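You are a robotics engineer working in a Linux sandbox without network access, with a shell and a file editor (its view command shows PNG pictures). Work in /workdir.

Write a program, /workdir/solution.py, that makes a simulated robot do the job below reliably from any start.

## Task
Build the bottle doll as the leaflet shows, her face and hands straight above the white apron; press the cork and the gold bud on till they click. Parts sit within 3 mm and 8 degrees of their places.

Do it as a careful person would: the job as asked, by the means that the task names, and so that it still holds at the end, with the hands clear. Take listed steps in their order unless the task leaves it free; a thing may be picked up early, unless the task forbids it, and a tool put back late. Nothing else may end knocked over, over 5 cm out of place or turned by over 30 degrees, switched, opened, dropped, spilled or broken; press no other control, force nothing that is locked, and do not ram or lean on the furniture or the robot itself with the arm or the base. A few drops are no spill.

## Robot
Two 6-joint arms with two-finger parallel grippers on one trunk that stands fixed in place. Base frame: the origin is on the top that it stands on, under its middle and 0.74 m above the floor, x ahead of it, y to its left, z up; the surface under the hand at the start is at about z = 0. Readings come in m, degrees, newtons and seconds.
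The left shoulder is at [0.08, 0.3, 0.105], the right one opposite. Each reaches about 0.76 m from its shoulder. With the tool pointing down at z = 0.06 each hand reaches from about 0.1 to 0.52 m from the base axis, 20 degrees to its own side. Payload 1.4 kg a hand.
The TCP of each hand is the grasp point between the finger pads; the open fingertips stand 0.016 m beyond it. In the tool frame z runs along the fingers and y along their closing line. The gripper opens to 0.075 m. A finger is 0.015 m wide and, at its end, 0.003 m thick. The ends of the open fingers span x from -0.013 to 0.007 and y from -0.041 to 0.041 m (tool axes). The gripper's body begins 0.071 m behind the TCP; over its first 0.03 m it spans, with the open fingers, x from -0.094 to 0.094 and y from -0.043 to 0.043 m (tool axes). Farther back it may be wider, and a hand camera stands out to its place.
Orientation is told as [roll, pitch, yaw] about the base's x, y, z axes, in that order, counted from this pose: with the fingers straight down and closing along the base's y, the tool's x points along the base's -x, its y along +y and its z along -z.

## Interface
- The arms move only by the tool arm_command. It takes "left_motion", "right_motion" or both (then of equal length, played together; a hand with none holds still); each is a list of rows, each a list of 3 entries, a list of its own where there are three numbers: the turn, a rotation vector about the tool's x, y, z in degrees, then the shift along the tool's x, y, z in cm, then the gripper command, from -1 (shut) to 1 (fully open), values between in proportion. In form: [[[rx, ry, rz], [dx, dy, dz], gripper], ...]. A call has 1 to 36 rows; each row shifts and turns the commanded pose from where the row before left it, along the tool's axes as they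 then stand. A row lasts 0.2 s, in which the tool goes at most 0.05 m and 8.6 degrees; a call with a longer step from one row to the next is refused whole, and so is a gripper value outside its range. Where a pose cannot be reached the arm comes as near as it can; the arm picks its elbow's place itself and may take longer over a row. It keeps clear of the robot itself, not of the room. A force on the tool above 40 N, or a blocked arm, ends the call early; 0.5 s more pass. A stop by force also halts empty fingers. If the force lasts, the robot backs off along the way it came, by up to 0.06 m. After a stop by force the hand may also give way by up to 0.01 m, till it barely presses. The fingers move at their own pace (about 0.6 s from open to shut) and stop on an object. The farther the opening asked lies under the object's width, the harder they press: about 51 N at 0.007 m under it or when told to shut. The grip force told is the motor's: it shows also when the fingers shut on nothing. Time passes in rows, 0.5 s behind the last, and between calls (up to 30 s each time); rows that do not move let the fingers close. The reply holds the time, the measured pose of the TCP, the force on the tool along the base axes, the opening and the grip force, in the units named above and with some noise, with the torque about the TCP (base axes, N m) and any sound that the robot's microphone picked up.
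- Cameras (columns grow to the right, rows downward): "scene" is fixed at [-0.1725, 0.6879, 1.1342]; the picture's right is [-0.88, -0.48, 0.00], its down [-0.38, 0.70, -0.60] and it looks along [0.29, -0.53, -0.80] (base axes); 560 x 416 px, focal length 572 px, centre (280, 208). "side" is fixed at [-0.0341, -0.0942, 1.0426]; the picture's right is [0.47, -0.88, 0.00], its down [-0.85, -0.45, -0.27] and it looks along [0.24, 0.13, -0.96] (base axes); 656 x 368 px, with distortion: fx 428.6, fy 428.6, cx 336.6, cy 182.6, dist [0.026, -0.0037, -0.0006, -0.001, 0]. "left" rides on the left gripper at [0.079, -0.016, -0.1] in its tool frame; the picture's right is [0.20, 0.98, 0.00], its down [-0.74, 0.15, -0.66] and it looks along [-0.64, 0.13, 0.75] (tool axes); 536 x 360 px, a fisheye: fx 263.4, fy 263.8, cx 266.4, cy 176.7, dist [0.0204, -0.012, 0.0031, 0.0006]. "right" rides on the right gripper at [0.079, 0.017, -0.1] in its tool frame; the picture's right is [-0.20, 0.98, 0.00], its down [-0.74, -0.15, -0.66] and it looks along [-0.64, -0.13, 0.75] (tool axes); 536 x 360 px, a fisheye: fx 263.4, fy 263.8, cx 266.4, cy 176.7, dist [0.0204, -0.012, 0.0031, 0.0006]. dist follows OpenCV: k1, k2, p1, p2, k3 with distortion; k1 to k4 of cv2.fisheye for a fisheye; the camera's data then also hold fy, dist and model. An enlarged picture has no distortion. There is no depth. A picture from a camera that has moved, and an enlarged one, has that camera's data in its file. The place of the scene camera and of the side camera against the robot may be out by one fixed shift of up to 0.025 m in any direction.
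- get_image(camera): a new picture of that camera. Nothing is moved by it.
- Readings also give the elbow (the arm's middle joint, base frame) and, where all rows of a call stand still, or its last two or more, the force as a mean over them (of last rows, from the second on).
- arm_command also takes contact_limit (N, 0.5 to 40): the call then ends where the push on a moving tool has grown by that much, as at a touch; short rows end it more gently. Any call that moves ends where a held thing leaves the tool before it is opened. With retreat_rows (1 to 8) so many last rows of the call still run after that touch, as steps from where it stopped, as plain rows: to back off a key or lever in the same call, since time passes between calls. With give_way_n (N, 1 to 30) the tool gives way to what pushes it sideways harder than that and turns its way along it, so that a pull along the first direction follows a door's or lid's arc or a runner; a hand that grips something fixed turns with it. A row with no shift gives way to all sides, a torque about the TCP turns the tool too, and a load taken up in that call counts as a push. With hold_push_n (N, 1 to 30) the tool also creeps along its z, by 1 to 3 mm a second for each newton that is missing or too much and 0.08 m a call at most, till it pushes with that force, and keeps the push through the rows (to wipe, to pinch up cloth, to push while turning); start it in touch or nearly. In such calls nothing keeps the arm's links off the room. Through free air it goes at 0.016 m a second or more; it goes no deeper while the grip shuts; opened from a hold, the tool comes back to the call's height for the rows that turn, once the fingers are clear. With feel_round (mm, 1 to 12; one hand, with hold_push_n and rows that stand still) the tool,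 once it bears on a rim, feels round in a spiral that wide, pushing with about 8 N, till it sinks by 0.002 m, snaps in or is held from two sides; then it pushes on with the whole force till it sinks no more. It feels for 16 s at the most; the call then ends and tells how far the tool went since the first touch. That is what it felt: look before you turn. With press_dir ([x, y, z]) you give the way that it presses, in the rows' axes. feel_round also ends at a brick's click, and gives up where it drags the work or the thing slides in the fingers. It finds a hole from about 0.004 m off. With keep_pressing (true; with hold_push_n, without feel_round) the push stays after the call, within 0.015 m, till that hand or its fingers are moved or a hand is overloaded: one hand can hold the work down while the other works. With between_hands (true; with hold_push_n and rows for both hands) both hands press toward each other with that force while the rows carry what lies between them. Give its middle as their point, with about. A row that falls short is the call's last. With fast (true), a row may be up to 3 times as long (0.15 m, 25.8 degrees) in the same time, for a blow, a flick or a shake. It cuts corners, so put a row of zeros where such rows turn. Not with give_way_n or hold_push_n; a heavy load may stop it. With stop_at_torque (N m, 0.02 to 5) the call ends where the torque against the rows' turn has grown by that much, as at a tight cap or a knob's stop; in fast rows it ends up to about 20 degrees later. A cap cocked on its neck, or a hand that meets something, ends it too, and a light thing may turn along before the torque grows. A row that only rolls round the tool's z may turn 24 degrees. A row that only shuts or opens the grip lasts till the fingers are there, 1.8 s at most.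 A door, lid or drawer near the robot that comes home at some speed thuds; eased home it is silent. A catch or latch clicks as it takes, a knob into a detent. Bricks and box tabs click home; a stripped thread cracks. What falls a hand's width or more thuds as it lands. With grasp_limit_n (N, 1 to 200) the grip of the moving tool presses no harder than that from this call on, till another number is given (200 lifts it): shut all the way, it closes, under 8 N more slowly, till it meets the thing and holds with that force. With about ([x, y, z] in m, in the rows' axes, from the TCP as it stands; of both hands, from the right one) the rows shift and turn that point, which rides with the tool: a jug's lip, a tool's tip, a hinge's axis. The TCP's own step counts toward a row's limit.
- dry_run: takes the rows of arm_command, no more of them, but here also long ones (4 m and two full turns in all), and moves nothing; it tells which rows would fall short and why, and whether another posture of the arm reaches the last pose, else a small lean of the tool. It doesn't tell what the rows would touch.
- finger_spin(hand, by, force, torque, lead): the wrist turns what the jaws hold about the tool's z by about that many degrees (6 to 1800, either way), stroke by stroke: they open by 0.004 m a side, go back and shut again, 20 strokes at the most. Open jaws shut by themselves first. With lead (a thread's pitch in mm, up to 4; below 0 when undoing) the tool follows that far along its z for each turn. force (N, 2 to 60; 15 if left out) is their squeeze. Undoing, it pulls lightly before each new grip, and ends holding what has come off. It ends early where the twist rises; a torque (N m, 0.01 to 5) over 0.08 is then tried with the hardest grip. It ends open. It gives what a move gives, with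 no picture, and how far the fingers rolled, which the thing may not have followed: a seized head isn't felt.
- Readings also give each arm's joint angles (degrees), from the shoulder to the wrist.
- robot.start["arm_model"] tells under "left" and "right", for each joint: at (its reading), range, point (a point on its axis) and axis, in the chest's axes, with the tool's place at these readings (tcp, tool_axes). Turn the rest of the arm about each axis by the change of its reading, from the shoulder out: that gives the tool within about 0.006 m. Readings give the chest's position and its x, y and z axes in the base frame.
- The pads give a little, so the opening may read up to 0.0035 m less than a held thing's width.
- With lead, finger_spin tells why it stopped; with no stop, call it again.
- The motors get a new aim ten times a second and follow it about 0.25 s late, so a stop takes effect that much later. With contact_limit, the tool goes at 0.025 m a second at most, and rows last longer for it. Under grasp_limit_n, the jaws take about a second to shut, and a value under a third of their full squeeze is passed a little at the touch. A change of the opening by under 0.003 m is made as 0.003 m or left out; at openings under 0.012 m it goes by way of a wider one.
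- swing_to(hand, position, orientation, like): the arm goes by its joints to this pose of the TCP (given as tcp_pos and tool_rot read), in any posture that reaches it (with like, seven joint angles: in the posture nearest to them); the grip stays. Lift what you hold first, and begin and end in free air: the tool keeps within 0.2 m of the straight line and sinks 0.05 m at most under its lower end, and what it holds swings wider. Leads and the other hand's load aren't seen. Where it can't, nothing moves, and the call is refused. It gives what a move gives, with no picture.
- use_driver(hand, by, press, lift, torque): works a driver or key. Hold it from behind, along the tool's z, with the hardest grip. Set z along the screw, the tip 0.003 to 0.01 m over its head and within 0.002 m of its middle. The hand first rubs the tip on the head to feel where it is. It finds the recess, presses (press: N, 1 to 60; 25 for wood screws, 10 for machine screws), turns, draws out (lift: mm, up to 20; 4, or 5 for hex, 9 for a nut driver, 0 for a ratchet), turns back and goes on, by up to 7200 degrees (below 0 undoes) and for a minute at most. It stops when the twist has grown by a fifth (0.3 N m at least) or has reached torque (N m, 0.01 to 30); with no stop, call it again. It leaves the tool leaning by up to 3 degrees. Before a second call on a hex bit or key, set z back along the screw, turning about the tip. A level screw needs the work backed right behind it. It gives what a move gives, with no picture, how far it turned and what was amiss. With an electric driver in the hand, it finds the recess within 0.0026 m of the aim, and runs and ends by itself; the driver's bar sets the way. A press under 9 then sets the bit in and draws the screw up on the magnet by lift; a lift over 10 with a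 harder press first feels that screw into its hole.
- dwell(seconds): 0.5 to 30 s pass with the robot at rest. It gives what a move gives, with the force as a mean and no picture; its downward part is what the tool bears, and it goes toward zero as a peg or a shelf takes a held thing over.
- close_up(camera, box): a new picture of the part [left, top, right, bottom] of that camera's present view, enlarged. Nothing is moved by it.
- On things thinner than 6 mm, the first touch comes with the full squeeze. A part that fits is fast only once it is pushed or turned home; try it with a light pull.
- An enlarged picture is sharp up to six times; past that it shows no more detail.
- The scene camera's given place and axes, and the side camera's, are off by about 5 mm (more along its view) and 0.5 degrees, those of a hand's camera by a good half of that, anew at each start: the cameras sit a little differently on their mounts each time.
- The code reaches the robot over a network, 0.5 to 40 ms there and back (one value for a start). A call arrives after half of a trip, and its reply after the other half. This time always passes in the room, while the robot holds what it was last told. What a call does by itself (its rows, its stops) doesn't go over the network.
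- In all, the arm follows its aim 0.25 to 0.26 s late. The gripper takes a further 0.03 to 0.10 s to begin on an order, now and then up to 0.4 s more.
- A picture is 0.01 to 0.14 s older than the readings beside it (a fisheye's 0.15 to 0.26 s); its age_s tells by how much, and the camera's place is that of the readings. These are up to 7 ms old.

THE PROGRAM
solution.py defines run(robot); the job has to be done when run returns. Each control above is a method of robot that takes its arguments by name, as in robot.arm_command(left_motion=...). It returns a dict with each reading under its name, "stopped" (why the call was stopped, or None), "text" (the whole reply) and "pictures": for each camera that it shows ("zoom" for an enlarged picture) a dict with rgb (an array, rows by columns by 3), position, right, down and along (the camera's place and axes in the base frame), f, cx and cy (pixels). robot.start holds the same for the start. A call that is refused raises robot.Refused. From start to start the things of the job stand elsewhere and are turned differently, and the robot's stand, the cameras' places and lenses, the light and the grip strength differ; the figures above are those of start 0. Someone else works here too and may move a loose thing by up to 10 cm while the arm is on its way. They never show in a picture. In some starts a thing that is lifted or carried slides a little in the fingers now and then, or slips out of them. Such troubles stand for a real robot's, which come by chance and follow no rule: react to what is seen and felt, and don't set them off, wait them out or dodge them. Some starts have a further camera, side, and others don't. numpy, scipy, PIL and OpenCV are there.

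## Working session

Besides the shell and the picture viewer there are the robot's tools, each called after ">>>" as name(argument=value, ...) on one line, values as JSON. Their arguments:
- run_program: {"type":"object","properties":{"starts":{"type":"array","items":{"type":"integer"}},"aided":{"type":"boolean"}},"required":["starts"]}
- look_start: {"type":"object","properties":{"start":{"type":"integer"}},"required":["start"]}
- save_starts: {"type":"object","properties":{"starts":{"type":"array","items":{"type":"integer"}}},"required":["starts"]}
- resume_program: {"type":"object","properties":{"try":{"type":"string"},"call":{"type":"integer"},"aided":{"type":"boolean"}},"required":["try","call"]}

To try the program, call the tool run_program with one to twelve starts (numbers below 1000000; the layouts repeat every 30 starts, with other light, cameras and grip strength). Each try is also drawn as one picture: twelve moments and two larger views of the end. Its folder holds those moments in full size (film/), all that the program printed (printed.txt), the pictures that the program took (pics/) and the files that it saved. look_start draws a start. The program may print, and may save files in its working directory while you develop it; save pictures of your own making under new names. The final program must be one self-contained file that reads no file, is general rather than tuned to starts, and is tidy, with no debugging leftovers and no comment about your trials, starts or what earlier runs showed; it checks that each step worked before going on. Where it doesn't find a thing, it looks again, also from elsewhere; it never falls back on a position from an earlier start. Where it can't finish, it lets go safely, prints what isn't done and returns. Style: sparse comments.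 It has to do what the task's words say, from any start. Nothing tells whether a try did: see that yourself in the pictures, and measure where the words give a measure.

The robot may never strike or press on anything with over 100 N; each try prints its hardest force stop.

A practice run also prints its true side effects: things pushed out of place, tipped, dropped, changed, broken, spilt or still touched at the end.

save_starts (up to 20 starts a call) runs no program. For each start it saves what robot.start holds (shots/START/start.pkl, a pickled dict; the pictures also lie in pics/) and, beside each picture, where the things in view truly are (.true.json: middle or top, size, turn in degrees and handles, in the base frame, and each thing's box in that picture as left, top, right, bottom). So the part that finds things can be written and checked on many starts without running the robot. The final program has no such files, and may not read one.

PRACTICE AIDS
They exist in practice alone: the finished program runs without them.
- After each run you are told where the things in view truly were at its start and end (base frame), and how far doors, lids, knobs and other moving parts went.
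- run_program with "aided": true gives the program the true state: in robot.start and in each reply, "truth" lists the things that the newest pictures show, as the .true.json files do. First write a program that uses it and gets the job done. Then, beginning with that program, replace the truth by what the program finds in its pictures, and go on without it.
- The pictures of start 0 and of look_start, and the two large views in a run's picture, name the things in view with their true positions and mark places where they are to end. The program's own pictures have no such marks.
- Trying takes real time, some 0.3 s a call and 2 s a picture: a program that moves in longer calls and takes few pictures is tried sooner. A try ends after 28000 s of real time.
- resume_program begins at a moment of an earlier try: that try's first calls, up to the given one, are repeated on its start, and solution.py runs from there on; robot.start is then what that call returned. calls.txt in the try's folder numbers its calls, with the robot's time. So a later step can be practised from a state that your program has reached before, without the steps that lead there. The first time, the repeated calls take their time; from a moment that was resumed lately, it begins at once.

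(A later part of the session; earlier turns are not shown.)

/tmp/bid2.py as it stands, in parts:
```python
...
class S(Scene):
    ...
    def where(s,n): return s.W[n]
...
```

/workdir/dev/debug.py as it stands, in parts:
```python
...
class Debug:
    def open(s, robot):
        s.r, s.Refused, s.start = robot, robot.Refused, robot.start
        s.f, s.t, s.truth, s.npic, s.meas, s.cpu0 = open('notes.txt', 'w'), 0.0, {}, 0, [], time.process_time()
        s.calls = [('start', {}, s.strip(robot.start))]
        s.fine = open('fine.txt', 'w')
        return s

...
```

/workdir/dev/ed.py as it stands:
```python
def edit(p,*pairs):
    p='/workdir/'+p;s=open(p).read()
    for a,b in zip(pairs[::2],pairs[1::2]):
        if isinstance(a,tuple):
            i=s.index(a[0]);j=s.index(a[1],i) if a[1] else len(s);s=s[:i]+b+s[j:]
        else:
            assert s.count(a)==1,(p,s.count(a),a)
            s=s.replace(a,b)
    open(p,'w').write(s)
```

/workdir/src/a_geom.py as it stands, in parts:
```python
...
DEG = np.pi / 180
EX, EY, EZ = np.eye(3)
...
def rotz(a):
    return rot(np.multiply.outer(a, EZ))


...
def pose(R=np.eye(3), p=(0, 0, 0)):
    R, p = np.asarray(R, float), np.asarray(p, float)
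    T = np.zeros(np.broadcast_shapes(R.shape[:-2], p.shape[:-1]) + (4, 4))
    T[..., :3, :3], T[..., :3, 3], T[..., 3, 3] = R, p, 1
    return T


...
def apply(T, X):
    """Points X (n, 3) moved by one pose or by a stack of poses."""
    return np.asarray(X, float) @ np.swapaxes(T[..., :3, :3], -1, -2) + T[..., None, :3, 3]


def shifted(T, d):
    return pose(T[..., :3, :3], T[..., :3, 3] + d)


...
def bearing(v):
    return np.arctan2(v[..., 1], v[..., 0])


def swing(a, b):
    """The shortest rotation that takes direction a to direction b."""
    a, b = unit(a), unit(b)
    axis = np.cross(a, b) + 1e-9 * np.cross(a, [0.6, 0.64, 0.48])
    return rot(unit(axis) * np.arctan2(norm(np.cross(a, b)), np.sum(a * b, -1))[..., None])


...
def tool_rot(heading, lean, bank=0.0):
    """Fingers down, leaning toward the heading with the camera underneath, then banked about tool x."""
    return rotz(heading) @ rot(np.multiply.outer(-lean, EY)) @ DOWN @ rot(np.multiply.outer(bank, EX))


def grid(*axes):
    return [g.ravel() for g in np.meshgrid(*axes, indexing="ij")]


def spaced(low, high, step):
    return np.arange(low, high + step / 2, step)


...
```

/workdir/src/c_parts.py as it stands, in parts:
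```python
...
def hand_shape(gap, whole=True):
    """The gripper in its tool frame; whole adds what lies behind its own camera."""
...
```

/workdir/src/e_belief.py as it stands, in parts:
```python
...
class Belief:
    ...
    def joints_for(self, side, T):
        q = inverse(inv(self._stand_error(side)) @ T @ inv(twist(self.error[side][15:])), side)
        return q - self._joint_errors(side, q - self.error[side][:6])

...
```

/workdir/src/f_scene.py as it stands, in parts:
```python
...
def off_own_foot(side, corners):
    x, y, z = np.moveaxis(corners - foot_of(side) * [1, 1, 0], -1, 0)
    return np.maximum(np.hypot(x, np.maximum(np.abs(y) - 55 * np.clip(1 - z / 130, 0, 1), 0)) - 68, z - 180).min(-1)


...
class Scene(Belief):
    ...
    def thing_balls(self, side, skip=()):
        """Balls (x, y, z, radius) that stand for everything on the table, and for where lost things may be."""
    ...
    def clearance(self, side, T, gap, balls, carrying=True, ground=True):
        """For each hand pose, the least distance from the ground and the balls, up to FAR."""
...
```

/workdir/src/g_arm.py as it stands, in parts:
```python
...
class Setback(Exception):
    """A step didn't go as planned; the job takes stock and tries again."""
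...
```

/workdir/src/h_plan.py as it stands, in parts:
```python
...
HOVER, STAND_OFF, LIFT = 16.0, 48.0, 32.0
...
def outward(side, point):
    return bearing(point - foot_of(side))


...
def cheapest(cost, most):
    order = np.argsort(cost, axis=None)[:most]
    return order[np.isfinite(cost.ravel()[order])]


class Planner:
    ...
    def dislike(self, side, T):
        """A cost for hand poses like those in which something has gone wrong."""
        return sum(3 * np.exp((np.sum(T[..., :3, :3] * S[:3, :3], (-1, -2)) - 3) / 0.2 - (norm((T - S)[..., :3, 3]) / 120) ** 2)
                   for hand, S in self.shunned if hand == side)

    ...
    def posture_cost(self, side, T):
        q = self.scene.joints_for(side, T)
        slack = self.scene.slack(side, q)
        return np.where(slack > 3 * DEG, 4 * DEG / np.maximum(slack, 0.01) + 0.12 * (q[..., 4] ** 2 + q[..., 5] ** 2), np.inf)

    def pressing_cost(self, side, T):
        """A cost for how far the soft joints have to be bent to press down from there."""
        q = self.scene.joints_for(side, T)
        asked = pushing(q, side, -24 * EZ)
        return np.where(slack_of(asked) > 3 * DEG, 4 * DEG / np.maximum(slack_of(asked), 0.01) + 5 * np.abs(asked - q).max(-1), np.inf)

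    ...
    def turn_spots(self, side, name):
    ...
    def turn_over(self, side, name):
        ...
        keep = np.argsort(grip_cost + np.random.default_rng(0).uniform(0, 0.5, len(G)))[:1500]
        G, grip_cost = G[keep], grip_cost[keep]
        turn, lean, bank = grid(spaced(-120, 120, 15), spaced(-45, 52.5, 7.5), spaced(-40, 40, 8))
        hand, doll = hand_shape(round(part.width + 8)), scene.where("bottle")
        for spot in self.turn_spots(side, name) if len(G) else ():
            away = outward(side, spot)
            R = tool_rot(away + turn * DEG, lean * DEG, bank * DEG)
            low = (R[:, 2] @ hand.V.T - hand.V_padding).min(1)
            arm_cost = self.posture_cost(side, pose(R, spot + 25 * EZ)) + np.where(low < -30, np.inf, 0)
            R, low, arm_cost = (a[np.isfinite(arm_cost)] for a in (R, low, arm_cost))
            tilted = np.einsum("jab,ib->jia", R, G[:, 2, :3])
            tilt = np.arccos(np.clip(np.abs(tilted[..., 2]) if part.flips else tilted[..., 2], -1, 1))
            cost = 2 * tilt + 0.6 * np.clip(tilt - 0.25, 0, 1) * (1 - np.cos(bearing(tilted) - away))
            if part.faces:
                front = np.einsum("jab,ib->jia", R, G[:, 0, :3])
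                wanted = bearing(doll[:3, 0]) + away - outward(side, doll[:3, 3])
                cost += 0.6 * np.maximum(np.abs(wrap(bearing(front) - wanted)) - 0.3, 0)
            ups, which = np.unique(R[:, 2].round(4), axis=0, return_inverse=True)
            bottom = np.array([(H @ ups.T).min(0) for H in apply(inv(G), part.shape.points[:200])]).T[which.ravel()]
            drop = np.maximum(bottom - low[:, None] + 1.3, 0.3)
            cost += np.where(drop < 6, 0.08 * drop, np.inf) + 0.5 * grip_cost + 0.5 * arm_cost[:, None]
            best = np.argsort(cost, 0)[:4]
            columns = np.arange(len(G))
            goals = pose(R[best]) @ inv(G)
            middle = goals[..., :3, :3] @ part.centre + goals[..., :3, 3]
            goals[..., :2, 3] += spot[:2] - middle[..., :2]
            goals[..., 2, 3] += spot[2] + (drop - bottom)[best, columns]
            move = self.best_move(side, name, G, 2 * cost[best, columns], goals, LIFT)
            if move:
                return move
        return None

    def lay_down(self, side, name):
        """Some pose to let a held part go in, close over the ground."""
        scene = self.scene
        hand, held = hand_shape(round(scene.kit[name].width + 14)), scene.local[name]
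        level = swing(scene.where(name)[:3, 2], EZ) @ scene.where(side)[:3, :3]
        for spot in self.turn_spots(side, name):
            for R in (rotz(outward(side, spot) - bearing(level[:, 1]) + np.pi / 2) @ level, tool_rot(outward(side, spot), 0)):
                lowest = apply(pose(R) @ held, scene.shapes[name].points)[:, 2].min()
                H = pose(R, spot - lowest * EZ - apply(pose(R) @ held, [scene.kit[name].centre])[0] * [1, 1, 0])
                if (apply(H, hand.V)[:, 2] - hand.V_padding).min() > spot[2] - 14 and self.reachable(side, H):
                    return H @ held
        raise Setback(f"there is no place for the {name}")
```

```bash
cd /workdir && sed -n 330,660p src/j_job.py
```

```text
                held = scene.measure(pic, name, SLID)
            else:
                for depth in (1.8, 5):
                    scene.doubt_depth(side, name, depth)
                    if held := scene.measure(pic, name):
                        break
            below = [scene.measure(pic, thing) for thing in dict.fromkeys([spindle, *scene.on_doll()[-1:]])]
            sure.append((held, any(below)))
        if not sure[0][0]:
            self.recognise(side, name)
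        if not np.any(sure, 0)[1]:
            scene.loosen("bottle", 1.5 * NUDGED)
            raise Setback(f"the {spindle} isn't seen under the {name}")

    def guide(self, name, goal):
        """A function that gives the hand's pose for the held part at a height on its neck or stem."""
        scene = self.scene
        turn = rotz(bearing((inv(scene.spindle(name)[1]) @ goal)[:3, 0]))
        return lambda height: scene.spindle(name)[1] @ pose(turn, height * EZ) @ inv(scene.local[name])

    def thread(self, side, name, goal):
        scene, arm, part, hand_at = self.scene, self.arms[side], self.scene.kit[name], self.guide(name, goal)

        def sweep():
            return [hand_at(h) for h in np.linspace(part.entry + HOVER, part.seat, 4)] + [backed(hand_at(part.seat), STAND_OFF)]

        for _ in range(2):
            self.watch(side, name, sweep())
            self.go(side, hand_at(part.entry + HOVER), 0 if self.watchers(side) else STAND_OFF)
            if self.watchers(side):
                break
        for height in (6, 2):
            self.line_up(side, name)
            if not self.planner.reachable(side, np.array(sweep())):
                raise Setback(f"the {name} has shifted in the fingers")
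            arm.nudge(hand_at(part.entry + height))
            mouth = apply(scene.local[name], [(min(part.entry, NECK_TOP) - part.entry) * (name == "cork") * EZ])[0]
            arm.settle(hand_at(part.entry + height), (0.2 + 0.15 * height, 1.2), mouth)
        DBG.say("aligned", name, "watched", bool(self.watchers(side)), (inv(scene.spindle(name)[1]) @ scene.where(name))[:3, 3], "lag", arm.lag(), DBG.off(scene, name), "|", DBG.off(scene, "bottle"))  #D
        for _ in range(3):
            free = self.descend(side, name, hand_at, part.entry - (4 if part.clicks else 8))
            self.look(side, name, SLID)
            depth = part.entry - self.height_on_doll(name)
            if depth > (4.5 if not part.clicks else 0 if free else 2):
                return self.seat(side, name, hand_at)
            if depth < 2:
                break
        self.planner.shun(side, arm.T)
        raise Setback(f"the {name} sticks")

    def height_on_doll(self, name):
        return (inv(self.scene.where("bottle")) @ self.scene.where(name))[2, 3]

    def descend(self, side, name, hand_at, bottom):
        """Moves the held part down its neck or stem; tells whether nothing has held it up."""
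        arm, part, height = self.arms[side], self.scene.kit[name], self.height_on_doll(name)
        while height > bottom:
            height = max(height - (3 if height > part.entry - 5.5 else 10 if height > part.seat + 14 else 4), bottom)
            arm.nudge(hand_at(height), 3.5)
            DBG.note("lower", round(height, 1), round(self.height_on_doll(name) - height, 1), (inv(self.scene.spindle(name)[1]) @ self.scene.where(name))[:2, 3], "lag", arm.lag(), self.scene.reply[side + "_contact_force"], self.scene.gap[side])  #D
            if self.height_on_doll(name) > height + 2 and arm.lag()[2] < -4.2:
                return False
        return True

    def seat(self, side, name, hand_at):
        """Brings a part that is on its neck or stem down to its seat, and lets go."""
        arm, part = self.arms[side], self.scene.kit[name]
        self.threaded = name
        if not part.clicks:
            arm.grip(0, GENTLE)
            for _ in range(3):
                if self.descend(side, name, hand_at, part.seat + 0.3) or self.height_on_doll(name) < part.seat + 9:
                    break
                arm.relax()
                arm.nudge(hand_at(self.height_on_doll(name) + 4))
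        elif name not in self.pressed:
            self.press(side, name)
        DBG.say("seated", name, np.array(self.scene.misfit(name)) / [1, 1, DEG, DEG], name in self.pressed, DBG.off(self.scene, name), "|", DBG.off(self.scene, "bottle"))  #D
        if name == "bud" and name in self.pressed:
            self.straighten(side)
        self.release(side, name, "doll")
        for watcher in self.watchers(side):
            self.look_at_spindle(watcher, self.scene.spindle(name)[0])
            self.look(watcher, name, STUCK)

    def press(self, side, name):
        """Pushes harder and harder till the part clicks, then eases off."""
        scene, arm, part = self.scene, self.arms[side], self.scene.kit[name]
        newtons, most = 0.0, 24 if name == "bud" and name not in self.adjusted else 33
        arm.clicked = on_rim = False
        try:
            while not (arm.clicked or on_rim) and newtons < most and arm.can_bear(newtons + 3) and scene.misfit(name)[1] > -14:
                newtons += 1.5 if newtons < 3 else 3
                arm.bear_down(newtons)
                on_rim = newtons >= 9 and not arm.clicked and self.height_on_doll(name) + FLEX * newtons > part.entry - 2
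                DBG.note("press", newtons, np.array(self.scene.misfit(name)) / [1, 1, DEG, DEG], "lag", arm.lag(), self.scene.reply[side + "_contact_force"], arm.clicked, self.scene.gap[side])  #D
            for less in np.arange(newtons - 6, 0, -6):
                arm.bear_down(less)
        finally:
            if arm.clicked or newtons > 29:
                self.pressed.add(name)
            else:
                self.planner.shun(side, arm.T)
        if on_rim:
            self.threaded = None
            arm.relax()
            raise Setback(f"the {name} doesn't go in")

    def straighten(self, side):
        """The cork has play in the neck: stands its stem upright by the bud in the hand."""
        scene, arm = self.scene, self.arms[side]
        arm.relax()
        arm.grip(0, GENTLE)
        for _ in range(3):
            scene.loosen("cork", SWAYED)
            for viewer in [side] + self.watchers(side):
                self.look_at_spindle(viewer, "cork")
            off = ((scene.spindle("bud")[1] - scene.where("bottle")) @ [0, 0, STEM_TOP, 1])[:3] * [1, 1, 0]
            DBG.say("lean", off, DBG.off(scene, "bud"))  #D
            if not 0.9 < norm(off) < 12:
                break
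            arm.settle(shifted(arm.T, -off), (0.4, 2))
            scene.put("cork", "bottle", pose(p=NECK_TOP * EZ), spread([0.3, 0.3, 0.5], 0.3))

    def drop_in(self, name):
        """Takes a part that is let go on the neck or stem to come to rest on its seat."""
        scene, part = self.scene, self.scene.kit[name]
        spindle, frame = scene.spindle(name)
        spin = 0 if part.round else bearing((inv(frame) @ scene.where(name))[:3, 0])
        height = np.clip(self.height_on_doll(name), part.seat, part.entry - 3) if part.clicks else part.seat
        rest = inv(scene.where(spindle)) @ frame @ pose(rotz(spin), height * EZ)
        scene.put(name, spindle, rest, spread([0.4, 0.4, 0.7], [1, 1, 4]))
        scene.loosen("bottle", spread([1.5, 1.5, 0.02], [0.05, 0.05, 2]))
        if "cork" in scene.on_doll():
            scene.loosen("cork", SWAYED)
        self.threaded = None

    def adjust(self, name):
        """Takes hold of a part on the doll again, to turn it, press it home or set it straight."""
        scene = self.scene
        self.adjusted.append(name)
        moves = {side: self.planner.onto_doll(side, name) for side in SIDE}
        if not any(moves.values()):
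            raise Setback(f"the {name} can't be gripped on the doll")
        side = min((side for side in SIDE if moves[side]), key=lambda side: moves[side][0])
        _, G, goal = moves[side]
        hand_at = self.guide(name, goal)
        if name == "bud":
            self.watch(side, name, backed(goal @ G, np.array([0, STAND_OFF])))
        else:
            self.park(other(side))
        self.grasp(side, name, G)
        self.threaded = name
        self.recognise(side, name)
        if name not in self.pressed:
            self.arms[side].settle(hand_at(self.height_on_doll(name) + 0.5), (1, 1.5))
        self.seat(side, name, hand_at)

    def see_doll(self, side, height, rise, azimuth, higher=0):
        """Looks at the doll from as near that direction as the hand gets; tells whether it has a view."""
        scene = self.scene
        point = apply(scene.where("bottle"), [height * EZ])[0]
        T = self.planner.view(side, point, 260, rise, azimuth, ["bottle", *scene.on_doll()], higher=higher)
        if T is None or scene.carried(side):
            return False
        self.go_shut(side, T)
        self.check_doll(side)
        if "cork" in scene.on_doll():
            self.look_at_spindle(side, "cork")
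        return True

    def see_front(self, height, rise, higher=0):
        """Looks at the doll's front with a free hand; tells which."""
        doll = self.scene.where("bottle")
        for side in sorted(SIDE, key=lambda side: doll[:3, 0] @ unit(doll[:3, 3] - foot_of(side))):
            if self.see_doll(side, height, rise, bearing(-doll[:3, 0]), higher):
                return side
        raise Setback("there is no view of the bottle")

    def sits(self, name):
        """Tells whether a part on the doll sits as it should; each try at bettering that makes it less fussy."""
        scene, part = self.scene, self.scene.kit[name]
        height = max(0.75 * part.seat + 15, part.seat + part.shape.V[:, 2].max() - 70)
        higher = part.seat + part.centre[2] - height
        side = self.see_front(height, 22 * DEG, higher)
        seen = self.look(side, name, STUCK)
        if not seen:
            self.planner.shun(side, self.arms[side].T)
            if seen is None:
                raise Setback(f"the {name} is hidden")
            scene.forget(name)
            if not self.inspect_doll(name):
                raise Setback(f"the {name} isn't on the doll")
        elif name == "bud":
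            sight = bearing(scene.where("bottle")[:3, 3] - scene.where(side + " camera")[:3, 3])
            self.see_doll(other(side), height - 15, 15 * DEG, sight + np.array([-0.5, 0.5]) * np.pi, higher + 15)
        beside, above, tilt, turn = scene.misfit(name)
        DBG.say("sits", name, np.array([beside, above, tilt / DEG, turn / DEG]), DBG.off(scene, name), "|", DBG.off(scene, "bottle"))  #D
        leeway = min(0.7 + 0.15 * (self.adjusted.count(name) + (name in self.done)), 1)
        if above > 3.3 * leeway:
            self.pressed.discard(name)
        if part.clicks and name not in self.pressed:
            return False
        return beside < (2.7 * leeway if name == "bud" else 9) and abs(above) < 3.3 * leeway and abs(turn) < 6 * DEG * leeway

    # Steps

    def place_bottle(self):
        """One step toward the bottle standing between the arms, its apron to the right one; True once it does."""
        scene, planner = self.scene, self.planner
        T, spot, side = scene.where("bottle"), planner.work_spot(), scene.parent["bottle"]
        if side in SIDE:
            move = planner.bottle_move(side, spot)
            self.set_down(side, "bottle", move[2] if move else planner.lay_down(side, "bottle"))
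            return False
        if tilt_of(T) < 5 * DEG and norm(T[:3, 3] - spot) < 30 and abs(wrap(bearing(T[:3, 0]) - FRONT)) < 20 * DEG:
            return True
        moves = [(move[0], side, move[1]) for side in SIDE if (move := planner.bottle_move(side, spot))]
        if not moves:
            return tilt_of(T) < 5 * DEG
        _, side, G = min(moves, key=lambda move: move[0])
        self.pick(side, "bottle", G)
        return False

    def place(self, name):
        """One step toward the part sitting on the doll; True once it does."""
        scene, planner, parent = self.scene, self.planner, self.scene.parent[name]
        if name in scene.on_doll():
            if self.sits(name):
                return True
            self.adjust(name)
        elif parent in SIDE:
            if self.puzzled >= 3:
                self.set_down(parent, name, planner.lay_down(parent, name))
            elif move := planner.onto_doll(parent, name):
                self.thread(parent, name, move[2])
            else:
                move = planner.turn_over(parent, name)
                self.set_down(parent, name, move[2] if move else planner.lay_down(parent, name))
        else:
            for side in self.sides_near(scene.centre(name)):
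                move = planner.onto_doll(side, name)
                DBG.say("plan", name, side, move and round(move[0], 2))  #D
                if move := move or planner.turn_over(side, name):
                    self.pick(side, name, move[1])
                    return False
            if planner.cornered:
                scene.forget(name)
            planner.cornered = True
            raise Setback(f"the {name} can't be gripped")
        return False

    def recover(self):
        """Gets the hands clear of the doll, and notes what they have lost."""
        scene = self.scene
        for side, arm in self.arms.items():
            for name in [name for name in scene.kit if scene.parent.get(name) == side]:
                part = scene.kit[name]
                arm.send([arm.aim], 2)
                over_doll = name != "bottle" and scene.holder("bottle") and scene.misfit(name)[0] < 12
                rise = part.entry + HOVER - self.height_on_doll(name) if over_doll else -np.inf
                if name == self.threaded or rise > -5 and not self.holds(side, name):
                    self.release(side, name, "doll")
                elif rise > 3:
                    arm.glide(shifted(arm.T, rise * EZ), 6)
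                    scene.loosen("bottle", NUDGED / 2)
                elif not self.holds(side, name):
                    scene.forget(name)
                    arm.exert(0)

    def step(self, name):
        scene = self.scene
        for needed in ("bottle", name):
            if not scene.holder(needed):
                self.find(needed)
        for _ in range(2):
            if scene.parent["bottle"] == "table" and scene.turn_doubt("bottle") > 4 * DEG:
                self.see_front(55, 35 * DEG)
        return self.place_bottle() if name == "bottle" else self.place(name)

    def withdraw(self):
        """Puts down what the hands hold and takes them out of the way."""
        for side in SIDE:
            for name in self.scene.kit:
                if self.scene.parent.get(name) == side:
                    self.set_down(side, name, self.planner.lay_down(side, name))
        for side in sorted(SIDE, key=lambda side: self.arms[side].T[1, 3] * -SIDE[side]):
            self.park(side)
        return True

    def persist(self, tries, step, *arguments):
        """Repeats a step till it reports success, recovering from each setback."""
        upset, self.planner.shunned, self.planner.cornered = step == self.withdraw, [], False
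        for _ in range(tries):
            try:
                if upset:
                    self.recover()
                upset = False
                if step(*arguments):
                    return True
            except (Setback, ValueError) as setback:
                DBG.say("SETBACK", setback if isinstance(setback, Setback) else "CRASH " + __import__("traceback").format_exc())  #D
                if DBG.enough(): return False  #D
                upset, self.trouble = True, setback
        return False

    def build(self):
        if not (self.persist(3, self.begin) and self.persist(4, self.take_stock)):
            raise GiveUp(self.trouble)
        for name in [*self.scene.kit, "head", "bodice", "bud"]:
            if not self.persist(24, self.step, name):
                self.done.discard(name)
                raise GiveUp(f"the {name} won't go into place")
            self.done.add(name)
            DBG.say("DONE", name)  #D


def run(robot):
    job = Job(robot)
    try:
        job.build()
        print("The doll is built.")
    except GiveUp as reason:
        DBG.say("GIVE UP", reason)  #D
        print(f"Stopped: {reason}. Not done: " + ", ".join(name for name in job.scene.kit if name not in job.done))
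    if not job.persist(4, job.withdraw):
        print(f"The hands aren't clear: {job.trouble}.")
```

```bash
cd /workdir && cat src/g_arm.py; cat /tmp/fitb.py
```

```text
# ---------------------------------------------------------------- moving

FIRM, GENTLE = 200, 5


class Setback(Exception):
    """A step didn't go as planned; the job takes stock and tries again."""


class GiveUp(Exception):
    """The job can't be finished."""


def shortened(way, free):
    """The stops after the first that are left when every stop that can be skipped is skipped."""
    if len(way) == 1:
        return []
    last = next(i for i in range(len(way) - 1, 0, -1) if i == 1 or free(way[0], way[i]))
    return [way[last]] + shortened(way[last:], free)


def row_steps(poses):
    """Twists that lead through the poses, none longer than a row may be."""
    for A, B in zip(poses, poses[1:]):
        whole = untwist(inv(A) @ B)
        way = blend(A, B, np.linspace(0, 1, 2 + int(max(norm(whole[:3]) / 49, norm(whole[3:]) / (8.5 * DEG)))))
        yield from untwist(inv(way[:-1]) @ way[1:])


class Arm:
    """One arm. Poses given to it are true ones; aim is the reading that it is sent to while it exerts force."""

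    def __init__(self, robot, scene, side):
        self.robot, self.scene, self.side = robot, scene, side
        self.aim = self.told = scene.read[side]
        self.opening, self.squeeze, self.force, self.adrift = 75.0, FIRM, np.zeros(3), False
        self.gain, self.clicked, self.sag, self.blocked = np.ones(3, np.float32), False, 0.0, []

    @property
    def T(self):
        return self.scene.where(self.side)

    def reading_for(self, T):
        return forward(self.scene.joints_for(self.side, T), self.side)

    def commands(self, aims, forces):
        return forward(pushing(inverse(aims, self.side), self.side, forces), self.side)

    def send(self, aims, rest=0, force=None, **options):
        before, self.force = self.force, self.force if force is None else force
        told = self.commands(np.array(aims), np.linspace(before, self.force, len(aims) + 1)[1:])
        told = np.array([self.told, *told, *[told[-1]] * rest])
        rows = [[(d[3:] / DEG).tolist(), (d[:3] / 10).tolist(), self.opening / 37.5 - 1] for d in row_steps(told)]
        for first in range(0, len(rows), 36):
            try:
                reply = self.robot.arm_command(**{self.side + "_motion": rows[first:first + 36]}, **options)
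            except self.robot.Refused as refusal:
                self.start_afresh(True)
                raise Setback(f"a move was refused: {refusal}")
            self.scene.note(reply)
            self.clicked |= any(sound in str(reply.get("heard")) for sound in ("click", "snap"))
            trouble = reply["stopped"] or next((key for key in reply if "out of reach" in key or "leant" in key), None)
            if trouble:
                self.start_afresh(True)
                raise Setback(f"the {self.side} arm stopped: {trouble}")
        self.aim, self.told = aims[-1], told[-1]

    def start_afresh(self, adrift):
        """Takes the arm to be told to stay where it is; if adrift, that is taken up again in free air."""
        self.aim, self.adrift = self.scene.read[self.side], adrift
        self.force = self.force * (not adrift)
        self.told = self.commands(self.aim, self.force)

    def exert(self, newtons):
        """Has the tool pull up, or push down, with that force where it is."""
        if newtons != self.force[2]:
            self.send([self.aim] * int(1 + abs(newtons - self.force[2]) / 3), 1, newtons * EZ)

    def bear_down(self, newtons):
        """Pushes straight down from where the tool has got to."""
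        self.send([self.scene.read[self.side]] * 2, 2, -newtons * EZ)

    def can_bear(self, newtons):
        q = self.scene.joints(self.side)
        asked = pushing(q, self.side, -newtons * EZ)
        return slack_of(asked) > 0 and np.abs(asked - q).max() < 22 * DEG

    def follow(self, dense, speed, rest):
        """Runs along closely spaced aims, easing in and out."""
        steps = untwist(inv(dense[:-1]) @ dense[1:])
        effort = np.r_[0, np.cumsum(np.maximum(norm(steps[:, :3]) / speed, norm(steps[:, 3:]) / (7.5 * DEG)) + 1e-9)]
        count = int(effort[-1]) + 1 + 2 * (effort[-1] > 1.5)
        pace = np.minimum(1, np.minimum(np.arange(1, count + 1), np.arange(count, 0, -1)) / 2.5)
        pace = pace if pace.sum() >= effort[-1] else np.ones(count)
        at = np.interp(np.cumsum(pace) / pace.sum() * effort[-1], effort, np.arange(len(dense)))
        i = np.minimum(at.astype(int), len(steps) - 1)
        self.send(dense[i] @ twist(steps[i] * (at - i)[:, None]), rest)

    def glide(self, T, speed=14, rest=1):
        self.follow(blend(self.aim, self.reading_for(T), np.linspace(0, 1, 12)), speed, rest)

    def nudge(self, T, speed=5, gain=1.0):
        """Moves the aim by as much as the hand is off T, so that friction and sag drop out."""
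        lag = untwist(inv(self.scene.read[self.side]) @ self.aim)
        lag = lag / np.maximum(np.repeat(norm(lag.reshape(2, 3)), 3) / spread(8, 1.2), 1)
        step = gain * untwist(inv(self.scene.read[self.side]) @ self.reading_for(T))
        aim = self.scene.read[self.side] @ twist(step) @ twist(lag)
        self.follow(blend(self.aim, aim, np.linspace(0, 1, 4)), speed, 1)
        if abs((self.T - T)[2, 3]) < 1.2:
            self.sag = np.clip(self.lag()[2], 0, 7)

    def lag(self):
        return (self.aim - self.scene.read[self.side])[:3, 3]

    def settle(self, T, tolerance, point=(0, 0, 0)):
        """Nudges till a point of the tool is within the tolerance (sideways, in height) of its place."""
        for _ in range(5):
            off = (apply(T, [point]) - apply(self.T, [point]))[0]
            near = norm(off[:2]) < tolerance[0] and abs(off[2]) < tolerance[1]
            if near and norm(untwist(inv(self.T) @ T)[3:]) < 0.9 * DEG or norm(self.lag()) > 7:
                break
            self.nudge(T, 3, 0.85)

    def relax(self):
        """Stops pushing on what the hand touches."""
        self.exert(0)
        self.follow(blend(self.aim, shifted(self.scene.read[self.side], self.sag * EZ), np.linspace(0, 1, 4)), 5, 1)

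    def grip(self, opening, squeeze=FIRM):
        opening, options = float(np.clip(opening, 0, 75)), {"grasp_limit_n": squeeze} if squeeze != self.squeeze else {}
        if opening != self.opening or options:
            self.opening, self.squeeze = opening, squeeze
            self.send([self.aim], 2, **options)

    def route(self, goal):
        """Joint-space waypoints to the goal that keep clear of everything, or None."""
        scene, side = self.scene, self.side
        balls = np.vstack([scene.thing_balls(side), scene.arm_balls(other(side))])
        start, end = scene.joints(side), scene.joints_for(side, goal)
        ends = np.array([self.T, goal])
        tight = scene.clearance(side, ends, scene.gap[side], balls)

        def free(a, b):
            q = a + np.outer(np.linspace(0, 1, 4 + int(np.abs(b - a).max() / (1.8 * DEG))), b - a)
            T = scene.truly(side, q)
            away = norm(T[:, None, :3, 3] - ends[:, :3, 3])
            needed = np.minimum(14, (tight - 2 + 0.12 * away).min(1))
            slack = slack_of(q)
            if slack.min() < min(0, slack[0], slack[-1]) or any(norm(q - posture).min() < 9 * DEG for posture in self.blocked):
                return False
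            return (scene.clearance(side, T, scene.gap[side], balls) >= needed).all()

        if free(start, end):
            return [end]
        rng, trees = np.random.default_rng(0), ([[start]], [[end]])
        for k in range(120):
            tree, facing = trees[k % 2], trees[1 - k % 2]
            path = tree[-1 if rng.random() < 0.5 else rng.integers(len(tree))]
            q = path[-1] + rng.normal(0, 14 * DEG, (60, 6)) * rng.uniform(0.2, 1.2, (60, 1))
            q = q[scene.slack(side, q) > 4 * DEG]
            T = scene.truly(side, q)
            merit = scene.clearance(side, T, scene.gap[side], balls) + 0.12 * np.minimum(T[:, 2, 3], 300)
            merit -= 14 * norm(q - facing[0][0]) + 10 * norm(q - path[-1])
            step = next((q[i] for i in np.argsort(-merit)[:3] if free(path[-1], q[i])), None)
            if step is not None:
                tree.append(path + [step])
                for rest in (facing[0], facing[-1], min(facing, key=lambda branch: norm(branch[-1] - step))):
                    if free(step, rest[-1]):
                        return shortened((tree[-1] + rest[::-1])[::-1 if k % 2 else 1], free)
        return None

    def travel(self, way):
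        for q in way:
            start = inverse(self.aim, self.side)
            dense = forward(start + np.outer(np.linspace(0, 1, 60), q - start), self.side)
            try:
                self.follow(dense, 30 if self.scene.carried(self.side) else 40, int(q is way[-1]))
            except Setback:
                now = self.scene.joints(self.side)
                self.blocked = self.blocked[-2:] + [now + 10 * DEG * unit(q - now)] * bool(norm(q - now) > 20 * DEG)
                raise
        self.sag = 0.0
        if self.adrift:
            self.start_afresh(False)

    def picture(self, points=None, margin=0.0):
        """A new picture from this hand: the whole view, or enlarged around the points."""
        if points is None:
            data = self.robot.get_image(camera=self.side)["pictures"][self.side]
        else:
            whole = Picture(self.robot.start["pictures"][self.side], self.side)
            X = apply(inv(self.scene.where(self.side + " camera")), points)
            uv, pad = whole.project(X), (margin * whole.f[0] / norm(X))[:, None]
            low, high = (uv - pad).min(0), (uv + pad).max(0)
            half = int(np.clip((high - low).max() / 2, 45, whole.size.min() / 2 - 1))
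            u, v = np.clip((low + high) / 2, half, whole.size - half).astype(int).tolist()
            data = self.robot.close_up(camera=self.side, box=[u - half, v - half, u + half, v + half])["pictures"]["zoom"]
        pic = Picture(data, self.side)
        pic.gain, pic.reply = self.gain, self.scene.reply
        pic.number = DBG.npic  #D
        return pic
exec(open('/workdir/dev/lib.py').read())
from scipy.optimize import least_squares
Q,Y=pickle.load(open('/tmp/qy.pkl','rb'))
extra=np.array([[74,-29,153,21,-21,-7],[83,-41,159,9,-34,-2],[58,-50,154,3,5,7]])*DEG
h=hand_shape(40);T,ax,pts=forward(Q,'right',True);X=apply(T,h.V);o=off_own_foot('right',X)
pole=np.minimum(np.hypot(X[...,0],X[...,1]).min(1),np.hypot(*np.moveaxis(link_points(Q,'right')[...,:2],-1,0)).min(1)-40)
keep=((pole>75)|(Y==0))&(o<70);Q,Y,T,pts,o=Q[keep],Y[keep],T[keep],pts[keep],o[keep];print(Y.sum(),len(Y))
F=foot_of('right')*[1,1,0]
def model(p,T,pts,parts=False):
    S=p[8:].reshape(-1,4);C=apply(T,S[:,:3])-F
    x,y,z=np.moveaxis(C,-1,0)
    plate=np.hypot(np.hypot(np.maximum(np.abs(x)-p[0],0),np.maximum(np.abs(y)-p[1],0)),np.maximum(z-p[2],0))-0
    post=np.hypot(np.hypot(x,y),np.maximum(z-p[3],0))-p[4]
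    a=pts[:,1]-F;u=unit(pts[:,2]-pts[:,1]);s=np.clip(np.einsum('nkj,nj->nk',C-a[:,None],u),p[6],264)
    upper=norm(C-a[:,None]-s[...,None]*u[:,None])-p[5]
    D=np.stack([plate,post,upper],-1)-S[:,3,None]
    return D if parts else D.min((1,2))
best=None;rng=np.random.default_rng(int(sys.argv[1]))
for trial in range(5):
    S=np.array([[85,17,-110,30],[0,40,-80,25],[0,-40,-80,25],[-44,0,-120,45],[-44,0,-200,45],[0,0,0,25],[-20,45,-40,25],[-20,-45,-40,25],[-85,0,-80,30]],float)+rng.normal(0,8,(9,4))*(trial>0)
    p0=np.r_[40,90,20,105,50,35,0,0,S.ravel()]
    def res(p):
        d=model(p,T,pts)
        return np.r_[np.maximum(d[Y==1]+1,0)*2,np.maximum(1-d[Y==0],0),0.02*(p-p0)]
    r=least_squares(res,p0,loss='soft_l1',f_scale=4,max_nfev=60)
    if best is None or r.cost<best.cost: best=r
p=best.x;d=model(p,T,pts);print(best.cost,p[:8].round(),p[8:].reshape(-1,4).round().tolist())
print('hit',np.percentile(d[Y==1],[0,10,50,90,95,100]),'free',np.percentile(d[Y==0],[0,.3,1,3,10]))
D=model(p,T,pts,True)[Y==1].reshape(Y.sum(),-1);print(np.bincount(D.argmin(1),minlength=27).reshape(-1,3).T)
Te,_,pe=forward(extra,'right',True);print(model(p,Te,pe))
```

```bash
cd /workdir && for d in runs/018_start* runs/019_start* runs/021_start*; do n=$(grep -c "SETBACK" $d/notes.txt); echo "$d $n $(grep -h 'SETBACK' $d/notes.txt | sed 's/.*SETBACK//' | cut -c1-60 | sort | uniq -c | sort -rn | head -4 | tr -s ' ' | tr '\n' ';')"; done; cat dev/fk.sh; sed -n 1,60p dev/lib.py
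```

```text
runs/018_start120 12  11 the left arm stopped: left hand out of reach, approached as; 1 the bottle isn't as it was;
runs/018_start121 0 
runs/018_start122 4  1 the small pot isn't as it was; 1 the small pot is hidden; 1 the cork sticks; 1 the bud is hidden;
runs/018_start123 4  2 the bud is hidden; 1 the small pot is hidden; 1 the head isn't as it was;
runs/018_start125 12  6 the head isn't as it was; 3 the head sticks; 1 the right arm stopped: stopped in row 1 (right hand): the h; 1 the head has shifted in the fingers;
runs/018_start127 2  2 the bottle isn't as it was;
runs/018_start128 3  1 the pad isn't as it was; 1 the head isn't as it was; 1 the bud is hidden;
runs/018_start130 0 
runs/018_start133 0 
runs/018_start134 1  1 the small pot is hidden;
runs/018_start145 2  2 the head isn't as it was;
runs/018_start146 0 
runs/019_start150 0 
runs/019_start155 4  2 the bud is hidden; 1 the small pot is hidden; 1 the head isn't as it was;
runs/019_start156 3  1 the small pot isn't as it was; 1 the head isn't as it was; 1 the fingers don't get round the head;
runs/019_start159 0 
runs/019_start161 1  1 the large pot isn't as it was;
runs/019_start162 0 
runs/019_start165 1  1 the bottle isn't as it was;
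runs/019_start168 1  1 the necklace isn't as it was;
runs/019_start169 2  1 the pad sticks; 1 the bud is hidden;
runs/019_start171 3  2 the bud is hidden; 1 the fingers don't get round the large pot;
runs/019_start174 1  1 the bud is hidden;
runs/019_start177 2  1 the large pot isn't as it was; 1 the head is out of reach this way;
runs/021_start182 1  1 the small pot isn't as it was;
runs/021_start183 3  1 the head isn't as it was; 1 the bottle isn't as it was; 1 the bottle is out of reach this way;
runs/021_start184 0 
runs/021_start188 13  11 the right arm stopped: right hand out of reach, approached ; 1 the head isn't as it was; 1 the bodice isn't as it was;
runs/021_start196 0 
runs/021_start197 2  1 the large pot isn't as it was; 1 the bottle isn't as it was;
runs/021_start200 0 
runs/021_start202 0 
runs/021_start203 0 
runs/021_start205 2  2 the head isn't as it was;
runs/021_start208 2  1 the head isn't as it was; 1 the bodice isn't as it was;
runs/021_start209 1  1 the necklace isn't as it was;
#!/bin/bash
cd /workdir; export OMP_NUM_THREADS=1 OPENBLAS_NUM_THREADS=1
timeout 570 python3 dev/fake.py - $1 > /tmp/f0.txt 2>&1 &
timeout 570 python3 dev/fake.py - $2 > /tmp/f1.txt 2>&1; wait; cat /tmp/f0.txt /tmp/f1.txt | cut -c1-300 | uniq -f2 | head -70
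import pickle,time,sys,glob,os,json
for f in sorted(glob.glob('/workdir/src/*.py')): exec(compile(open(f).read(),f,'exec'))
exec(open('/workdir/dev/debug.py').read())
np.set_printoptions(precision=2,suppress=True,linewidth=200)
_s=open('/workdir/dev/models.py').read();exec(_s[_s.index('def overlay'):])
class Quiet:
    def __getattr__(s,n): return lambda *a,**k: ''
DBG=Quiet()
def rgb_of(f): return cv2.imread(f)[...,::-1].copy()
class Run:
    def __init__(s,d):
        s.dir=d;L=pickle.load(open(d+'/log.pkl','rb'));s.calls,s.meas=L['calls'],L['meas']
        s.files=sorted(f for f in glob.glob(d+'/pics/*.png') if not os.path.basename(f).startswith('000_'))
        s.files.sort(key=lambda f:int(os.path.basename(f).split('_')[0]))
        s.piccalls=[i for i,c in enumerate(s.calls) if c[0] in('get_image','close_up')]
        s.start=s.calls[0][2]
        for k,p in s.start['pictures'].items():
            if os.path.exists(f'{d}/pics/000_{k}.png'): p['rgb']=rgb_of(f'{d}/pics/000_{k}.png')
    def data(s,n):
        c=s.calls[s.piccalls[n-1]];d=dict(list(c[2]['pictures'].values())[0]);d['rgb']=rgb_of(s.files[n-1]);return d,c[1]['camera']
    def pic(s,n): return Picture(*s.data(n))
    def reply(s,n):
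        return next(c[2] for c in s.calls[s.piccalls[n-1]::-1] if 'left_tcp_pos' in c[2])
    def truth(s,n=None):
        out={}
        for c in s.calls[:1 if n is None else s.piccalls[n-1]+1]: out.update({TRUE[t['name']]:t for t in c[2].get('truth',[]) if t['name'] in TRUE})
        return out
def scatter(panels,cols,size=(260,200)):
    ims=[]
    for title,x,y,lim in panels:
        im=np.full((size[1],size[0],3),255,np.uint8);x0,x1,y0,y1=lim
        P=lambda a,b:(int((a-x0)/(x1-x0)*size[0]),int((y1-b)/(y1-y0)*size[1]))
        cv2.line(im,P(x0,0),P(x1,0),(190,)*3);cv2.line(im,P(0,y0),P(0,y1),(190,)*3);cv2.rectangle(im,(0,0),size,(0,0,0))
        for a,b in zip(x,y): cv2.circle(im,P(a,np.clip(b,y0,y1)),2,(200,0,0),-1)
        cv2.putText(im,title,(4,14),0,.45,(0,0,0));ims.append(im)
    cv2.imwrite('/tmp/a.png',np.vstack([np.hstack(ims[i:i+cols]) for i in range(0,len(ims),cols)]))
```

```bash
cd /workdir && cat > /tmp/e1.py <<'EOF'
exec(open('/workdir/dev/ed.py').read())
edit('src/h_plan.py',
'''            arm_cost = self.posture_cost(side, pose(R, spot + 25 * EZ)) + np.where(low < -30, np.inf, 0)
''','''            H = pose(R, spot + 25 * EZ)
            arm_cost = self.posture_cost(side, H) + self.body_cost(side, H) + np.where(low < -30, np.inf, 0)
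''',
'''            best = np.argsort(cost, 0)[:4]
''','''            best = np.argsort(cost, 0)[:max(4, 400 // len(G))]
''',
'''    def pressing_cost(self, side, T):
''','''    def body_cost(self, side, T):
        """A cost for hand poses close to the arm's own foot, or with the elbow folded tightly."""
        corners, fold = hand_shape(40).V, self.scene.joints_for(side, T)[..., 2] / DEG
        room = np.minimum(*(off_own_foot(side, apply(T, corners - back * EZ)) for back in (0, STAND_OFF)))
        return np.where(room > 1, np.maximum(25 - room, 0) / 12 + np.maximum(fold - 145, 0) / 8, np.inf)

    def pressing_cost(self, side, T):
''')
s=open('src/h_plan.py').read()
i=s.index('    def lay_down(')
s=s[:i]+'''    def lay_down(self, side, name):
        """Some pose to let a held part go in, close over the ground: upright if it can be."""
        scene, part = self.scene, self.scene.kit[name]
        gap, held = round(part.width + 14), scene.local[name]
        hand, level = hand_shape(gap), swing(scene.where(name)[:3, 2], EZ) @ scene.where(side)[:3, :3]
        stances = np.array([rotz(np.pi / 2 - bearing(level[:, 1])) @ level, *tool_rot(0, np.array([0, 20, -20, 40]) * DEG)])
        stance, turn = grid(range(len(stances)), spaced(-90, 90, 15) * DEG)
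        choices = []
        for spot in self.turn_spots(side, name):
            R = rotz(outward(side, spot) + turn) @ stances[stance]
            lowest = apply(pose(R) @ held, scene.shapes[name].points)[..., 2].min(1)
            drop = np.maximum(lowest - (R[:, 2] @ hand.V.T - hand.V_padding).min(1) + 0.8, 0)
            H = pose(R, spot - np.outer(lowest, EZ) - R @ apply(held, [part.centre])[0] * [1, 1, 0])
            lifted = shifted(H, np.outer(drop, EZ))
            room = scene.clearance(side, lifted, gap, scene.thing_balls(side), False, False)
            cost = self.posture_cost(side, lifted) + self.body_cost(side, lifted) + self.dislike(side, shifted(lifted, LIFT * EZ))
            cost += (9 if name == "bottle" else 3) * (stance > 0) + 0.2 * drop + 0.5 * np.abs(turn) + np.maximum(12 - room, 0) / 4
            cost[(drop > 15) | (room < 1)] = np.inf
            choices += [(cost[i], H[i] @ held) for i in cheapest(cost, 1)]
        if not choices:
            raise Setback(f"there is no place for the {name}")
        return min(choices, key=lambda choice: choice[0])[1]
'''
open('src/h_plan.py','w').write(s)
EOF
python3 /tmp/e1.py; grep -n "def grid" -A4 src/a_geom.py; grep -n "def tool_rot" -A6 src/a_geom.py; grep -n "def shifted" -A6 src/a_geom.py; grep -n "def slack_of" -A10 src/*.py; cat dev/fake.py
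```

```text
98:def grid(*axes):
99-    return [g.ravel() for g in np.meshgrid(*axes, indexing="ij")]
100-
101-
102-def spaced(low, high, step):
93:def tool_rot(heading, lean, bank=0.0):
94-    """Fingers down, leaning toward the heading with the camera underneath, then banked about tool x."""
95-    return rotz(heading) @ rot(np.multiply.outer(-lean, EY)) @ DOWN @ rot(np.multiply.outer(bank, EX))
96-
97-
98-def grid(*axes):
99-    return [g.ravel() for g in np.meshgrid(*axes, indexing="ij")]
57:def shifted(T, d):
58-    return pose(T[..., :3, :3], T[..., :3, 3] + d)
59-
60-
61-def twist(v):
62-    return pose(rot(v[..., 3:]), v[..., :3])
63-
src/a_geom.py:169:def slack_of(q):
src/a_geom.py-170-    """How far each posture is from a joint limit, a stretched elbow, a wrist in line or a wrist over the arm's foot."""
src/a_geom.py-171-    _, b, c, d, e, _ = np.moveaxis(q, -1, 0)
src/a_geom.py-172-    reach = 20 + UPPER_ARM * np.sin(b) + FOREARM * np.sin(b + c - FOREARM_BEND) + WRIST * np.sin(b + c + d)
src/a_geom.py-173-    limits = np.minimum(q - JOINT_LOW, JOINT_HIGH - q).min(-1)
src/a_geom.py-174-    return np.minimum.reduce([limits, c - FOREARM_BEND - 20 * DEG, 0.5 * (76 * DEG - np.abs(e)), (reach - 50) / 150])
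src/a_geom.py-175-
src/a_geom.py-176-
src/a_geom.py-177-def pushing(q, side, force):
src/a_geom.py-178-    """The joint angles to ask for so that the soft joints stay at q and the tool exerts the force."""
src/a_geom.py-179-    T, axes, points = forward(q, side, True)
# kinematic dry run of the job with perfect sight
exec(open('/workdir/dev/lib.py').read())
np.set_printoptions(precision=1)
_kit=make_kit();make_kit=lambda:_kit
class Fake:
    class Refused(Exception): pass
    def __init__(s,start):
        s.start=start;s.T={k:read_pose(start,k) for k in SIDE};s.gap={k:75. for k in SIDE};s.t=0;s.n=0;s.job=None
    def arm_command(s,**k):
        k.pop('grasp_limit_n',0);(key,rows),=k.items();side=key[:-7];s.n+=1
        for w,d,g in rows:
            assert norm(w)<=8.6 and norm(d)<=5,(w,d)
            s.T[side]=s.T[side]@twist(np.r_[np.array(d)*10,np.array(w)*DEG]);s.t+=.2
            q=inverse(s.T[side],side);rw=norm((s.T[side][:3,3]-s.T[side][:3,:3]@WRIST_TO_TCP-foot_of(side))[:2]);s.rmin=min(getattr(s,'rmin',999),rw)
            if (slack_of(q)<-1*DEG or rw<45) and s.n>getattr(s,'said',-9)+2: s.said=s.n;DBG.say('SLACK',side,q/DEG,round(rw),s.T[side][:3,3],[f.name for f in __import__('traceback').extract_stack()[-9:-2]])
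        s.gap[side]=(g+1)*37.5;a=s.job.arms[side];Tr=dict(s.T)
        if a.force.any():
            q=q0=inverse(s.T[side],side)
            for _ in range(30): q=q+.5*(q0-pushing(q,side,a.force))
            Tr[side]=forward(q,side)
            if a.force[2]<-1:
                n=[n for n in s.job.scene.kit if s.job.scene.parent.get(n)==side][0];Tr[side]=shifted(s.job.scene.read[side],-s.job.scene.misfit(n)[1]*EZ)
                if a.force[2]==-18: LOG.append(f'lean{np.arccos(-Tr[side][2,2])/DEG:.0f} dq{np.abs(q0-q).max()/DEG:.0f}')
        sc=s.job.scene;s.t+=.5
        for n,p in sc.kit.items():
            if sc.holder(n) and g==-1 and hand_shape(int(p.width-4)).distance(apply(inv(sc.where(side))@sc.where(n),p.shape.points)).min()<0: s.gap[side]=p.width
        r={'stopped':None,'text':'','heard':'snap' if a.force[2]<-16 else None,'t':s.t}
        for k in SIDE: r.update({k+'_tcp_pos':Tr[k][:3,3]/1000,k+'_tool_rot':Rotation.from_matrix(Tr[k][:3,:3]@DOWN).as_euler('xyz',True),k+'_finger_gap':s.gap[k]/1000,k+'_contact_force':[0,0,0]})
        return r
class D3(Quiet):
    def say(s,*a):
        if VERB or a[0] in('SETBACK','GIVE UP','SLACK'): print('  ',f'{time.time()-T0:.0f}',*a,flush=True)
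        if a[0]=='plan': LOG.append(f'{a[1][:5]} {a[3]}'+(' '+str(j.scene.centre(a[1]).round()[:2])+f' T{tilt_of(j.scene.where(a[1]))/DEG:.0f}' if a[3] is None else ''))
        if a[0]=='set down': LOG.append('sd')
        if len(LOG)>26 or LOG[-12:].count('sd')>3: raise GiveUp('loop')
        if a[0]=='aligned' and not a[3]: LOG.append('UNWATCHED')
DBG=D3();VERB=len(sys.argv)>3
def truth_of(n):
    out={}
    for f in glob.glob(f'shots/{n}/pics/*.true.json'): out.update({TRUE[t['name']]:t for t in json.load(open(f))['things'] if t['name'] in TRUE})
    return out
class J(Job):
    def begin(s):
        for side,a in s.arms.items(): a.glide(pose(tool_rot(0,10*DEG),np.r_[a.T[:2,3]-[15,0],185]));s.park(side)
        return True
    def take_stock(s):
        rng=np.random.default_rng(N);sc=s.scene
        for n,t in sorted(truth_of(N%30).items(),key=lambda x:x[0] in sc.kit):
            R=rotz((t['yaw']+(-90 if n in sc.kit else 90))*DEG);c=1000*np.array(t['centre']);p=c-R@BBOX[n]
            if n not in sc.kit: p[2]=0
            elif 3<t['tilt']<177:
                best=None
                for a in rng.uniform(0,6.28,72):
                    Q=rot(t['tilt']*DEG*(rotz(a)@EX))@R;T=pose(Q,c-Q@BBOX[n]);X=apply(T,sc.shapes[n].points);T=shifted(T,(18*(c[2]>30)-X[:,2].min())*EZ)
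                    sc.floor=-50;d=sc.above_ground(apply(T,sc.shapes[n].points)).min();d=abs(d)
                    if best is None or d<best[0]: best=d,T
                R,p=best[1][:3,:3],best[1][:3,3]
            else: p[2]=18 if n=='cork' or t['foot_top_z'][0]>.01 else 0
            sc.put(n,'table',pose(R,p),spread(.1,.1))
        if N>=1000:
            sc.floor=0
            for n in sc.kit:
                if n in('cork','bud'): continue
                T=sc.where(n);c=sc.centre(n);flat=abs(apply(T,sc.shapes[n].points)[:,2].min()-sc.support(c[None])[0])<2
                if not flat or 8*DEG<tilt_of(T)<80*DEG: continue
                for k in range(60):
                    d=rotz(rng.uniform(0,6.28))@EX*rng.uniform(30,100)*(rng.random()<.4);a=rng.uniform(-3.14,3.14)*(n!='bodice')+rng.uniform(-.5,.5)
                    U=pose(p=c+d)@pose(rotz(a))@pose(p=-c)@T;X=apply(U,sc.shapes[n].points);b=sc.thing_balls(None,[n])
                    if np.ptp(sc.support(np.r_[X,X+[6,6,0],X-[6,6,0],X+[6,-6,0],X-[6,-6,0],c[None]]))==0 and (norm(X[::4,None]-b[:,:3])-b[:,3]).min()>14 and min(norm((c+d-foot_of(q))[:2]) for q in SIDE)>110 and 150<(c+d)[0]<520 and abs((c+d)[1])<500:
                        sc.put(n,'table',U,spread(.1,.1));break
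        sc.floor=72
        for n in sc.kit:
            c=sc.centre(n);c[2]=sc.support(c[None])[0]
            if not s.face(n,c): LOG.append('NOVIEW '+n)
        sc.floor=0;return True
    def look(s,*a): s.scene.score=1;return True
    def line_up(s,*a): pass
    def find(s,n): raise GiveUp(n)
    def ground(s,n):
        sc=s.scene;T=sc.where(n)
        if tilt_of(T)<(40 if sc.kit[n].flips else 22)*DEG: sc.put(n,'table',pose(swing(T[:3,2],EZ)@T[:3,:3],np.r_[T[:2,3],sc.support(T[None,:3,3])[0]]),spread(.1,.1))
        LOG.append(f't{tilt_of(T)/DEG:.0f}')
for N in (range(int(sys.argv[1]),int(sys.argv[2])) if sys.argv[1]!='-' else eval(sys.argv[2]+',')):
    T0=time.time();LOG=[];r=Fake(pickle.load(open(f'shots/{N%30}/start.pkl','rb')));j=J(r.start and r);r.job=j
    try: j.build();j.withdraw()
    except (GiveUp,Setback) as e: LOG.append('FAIL '+str(e)+' '+str({n:(j.scene.centre(n).round().tolist(),round(tilt_of(j.scene.where(n))/DEG)) for n in j.scene.kit if n not in j.done and j.scene.holder(n)}))
    print(N,f'{time.time()-T0:.0f}s {r.t:.0f}s {r.n} rmin {r.rmin:.0f}',j.scene.where('bottle')[:2,3],', '.join(LOG),flush=True)
```

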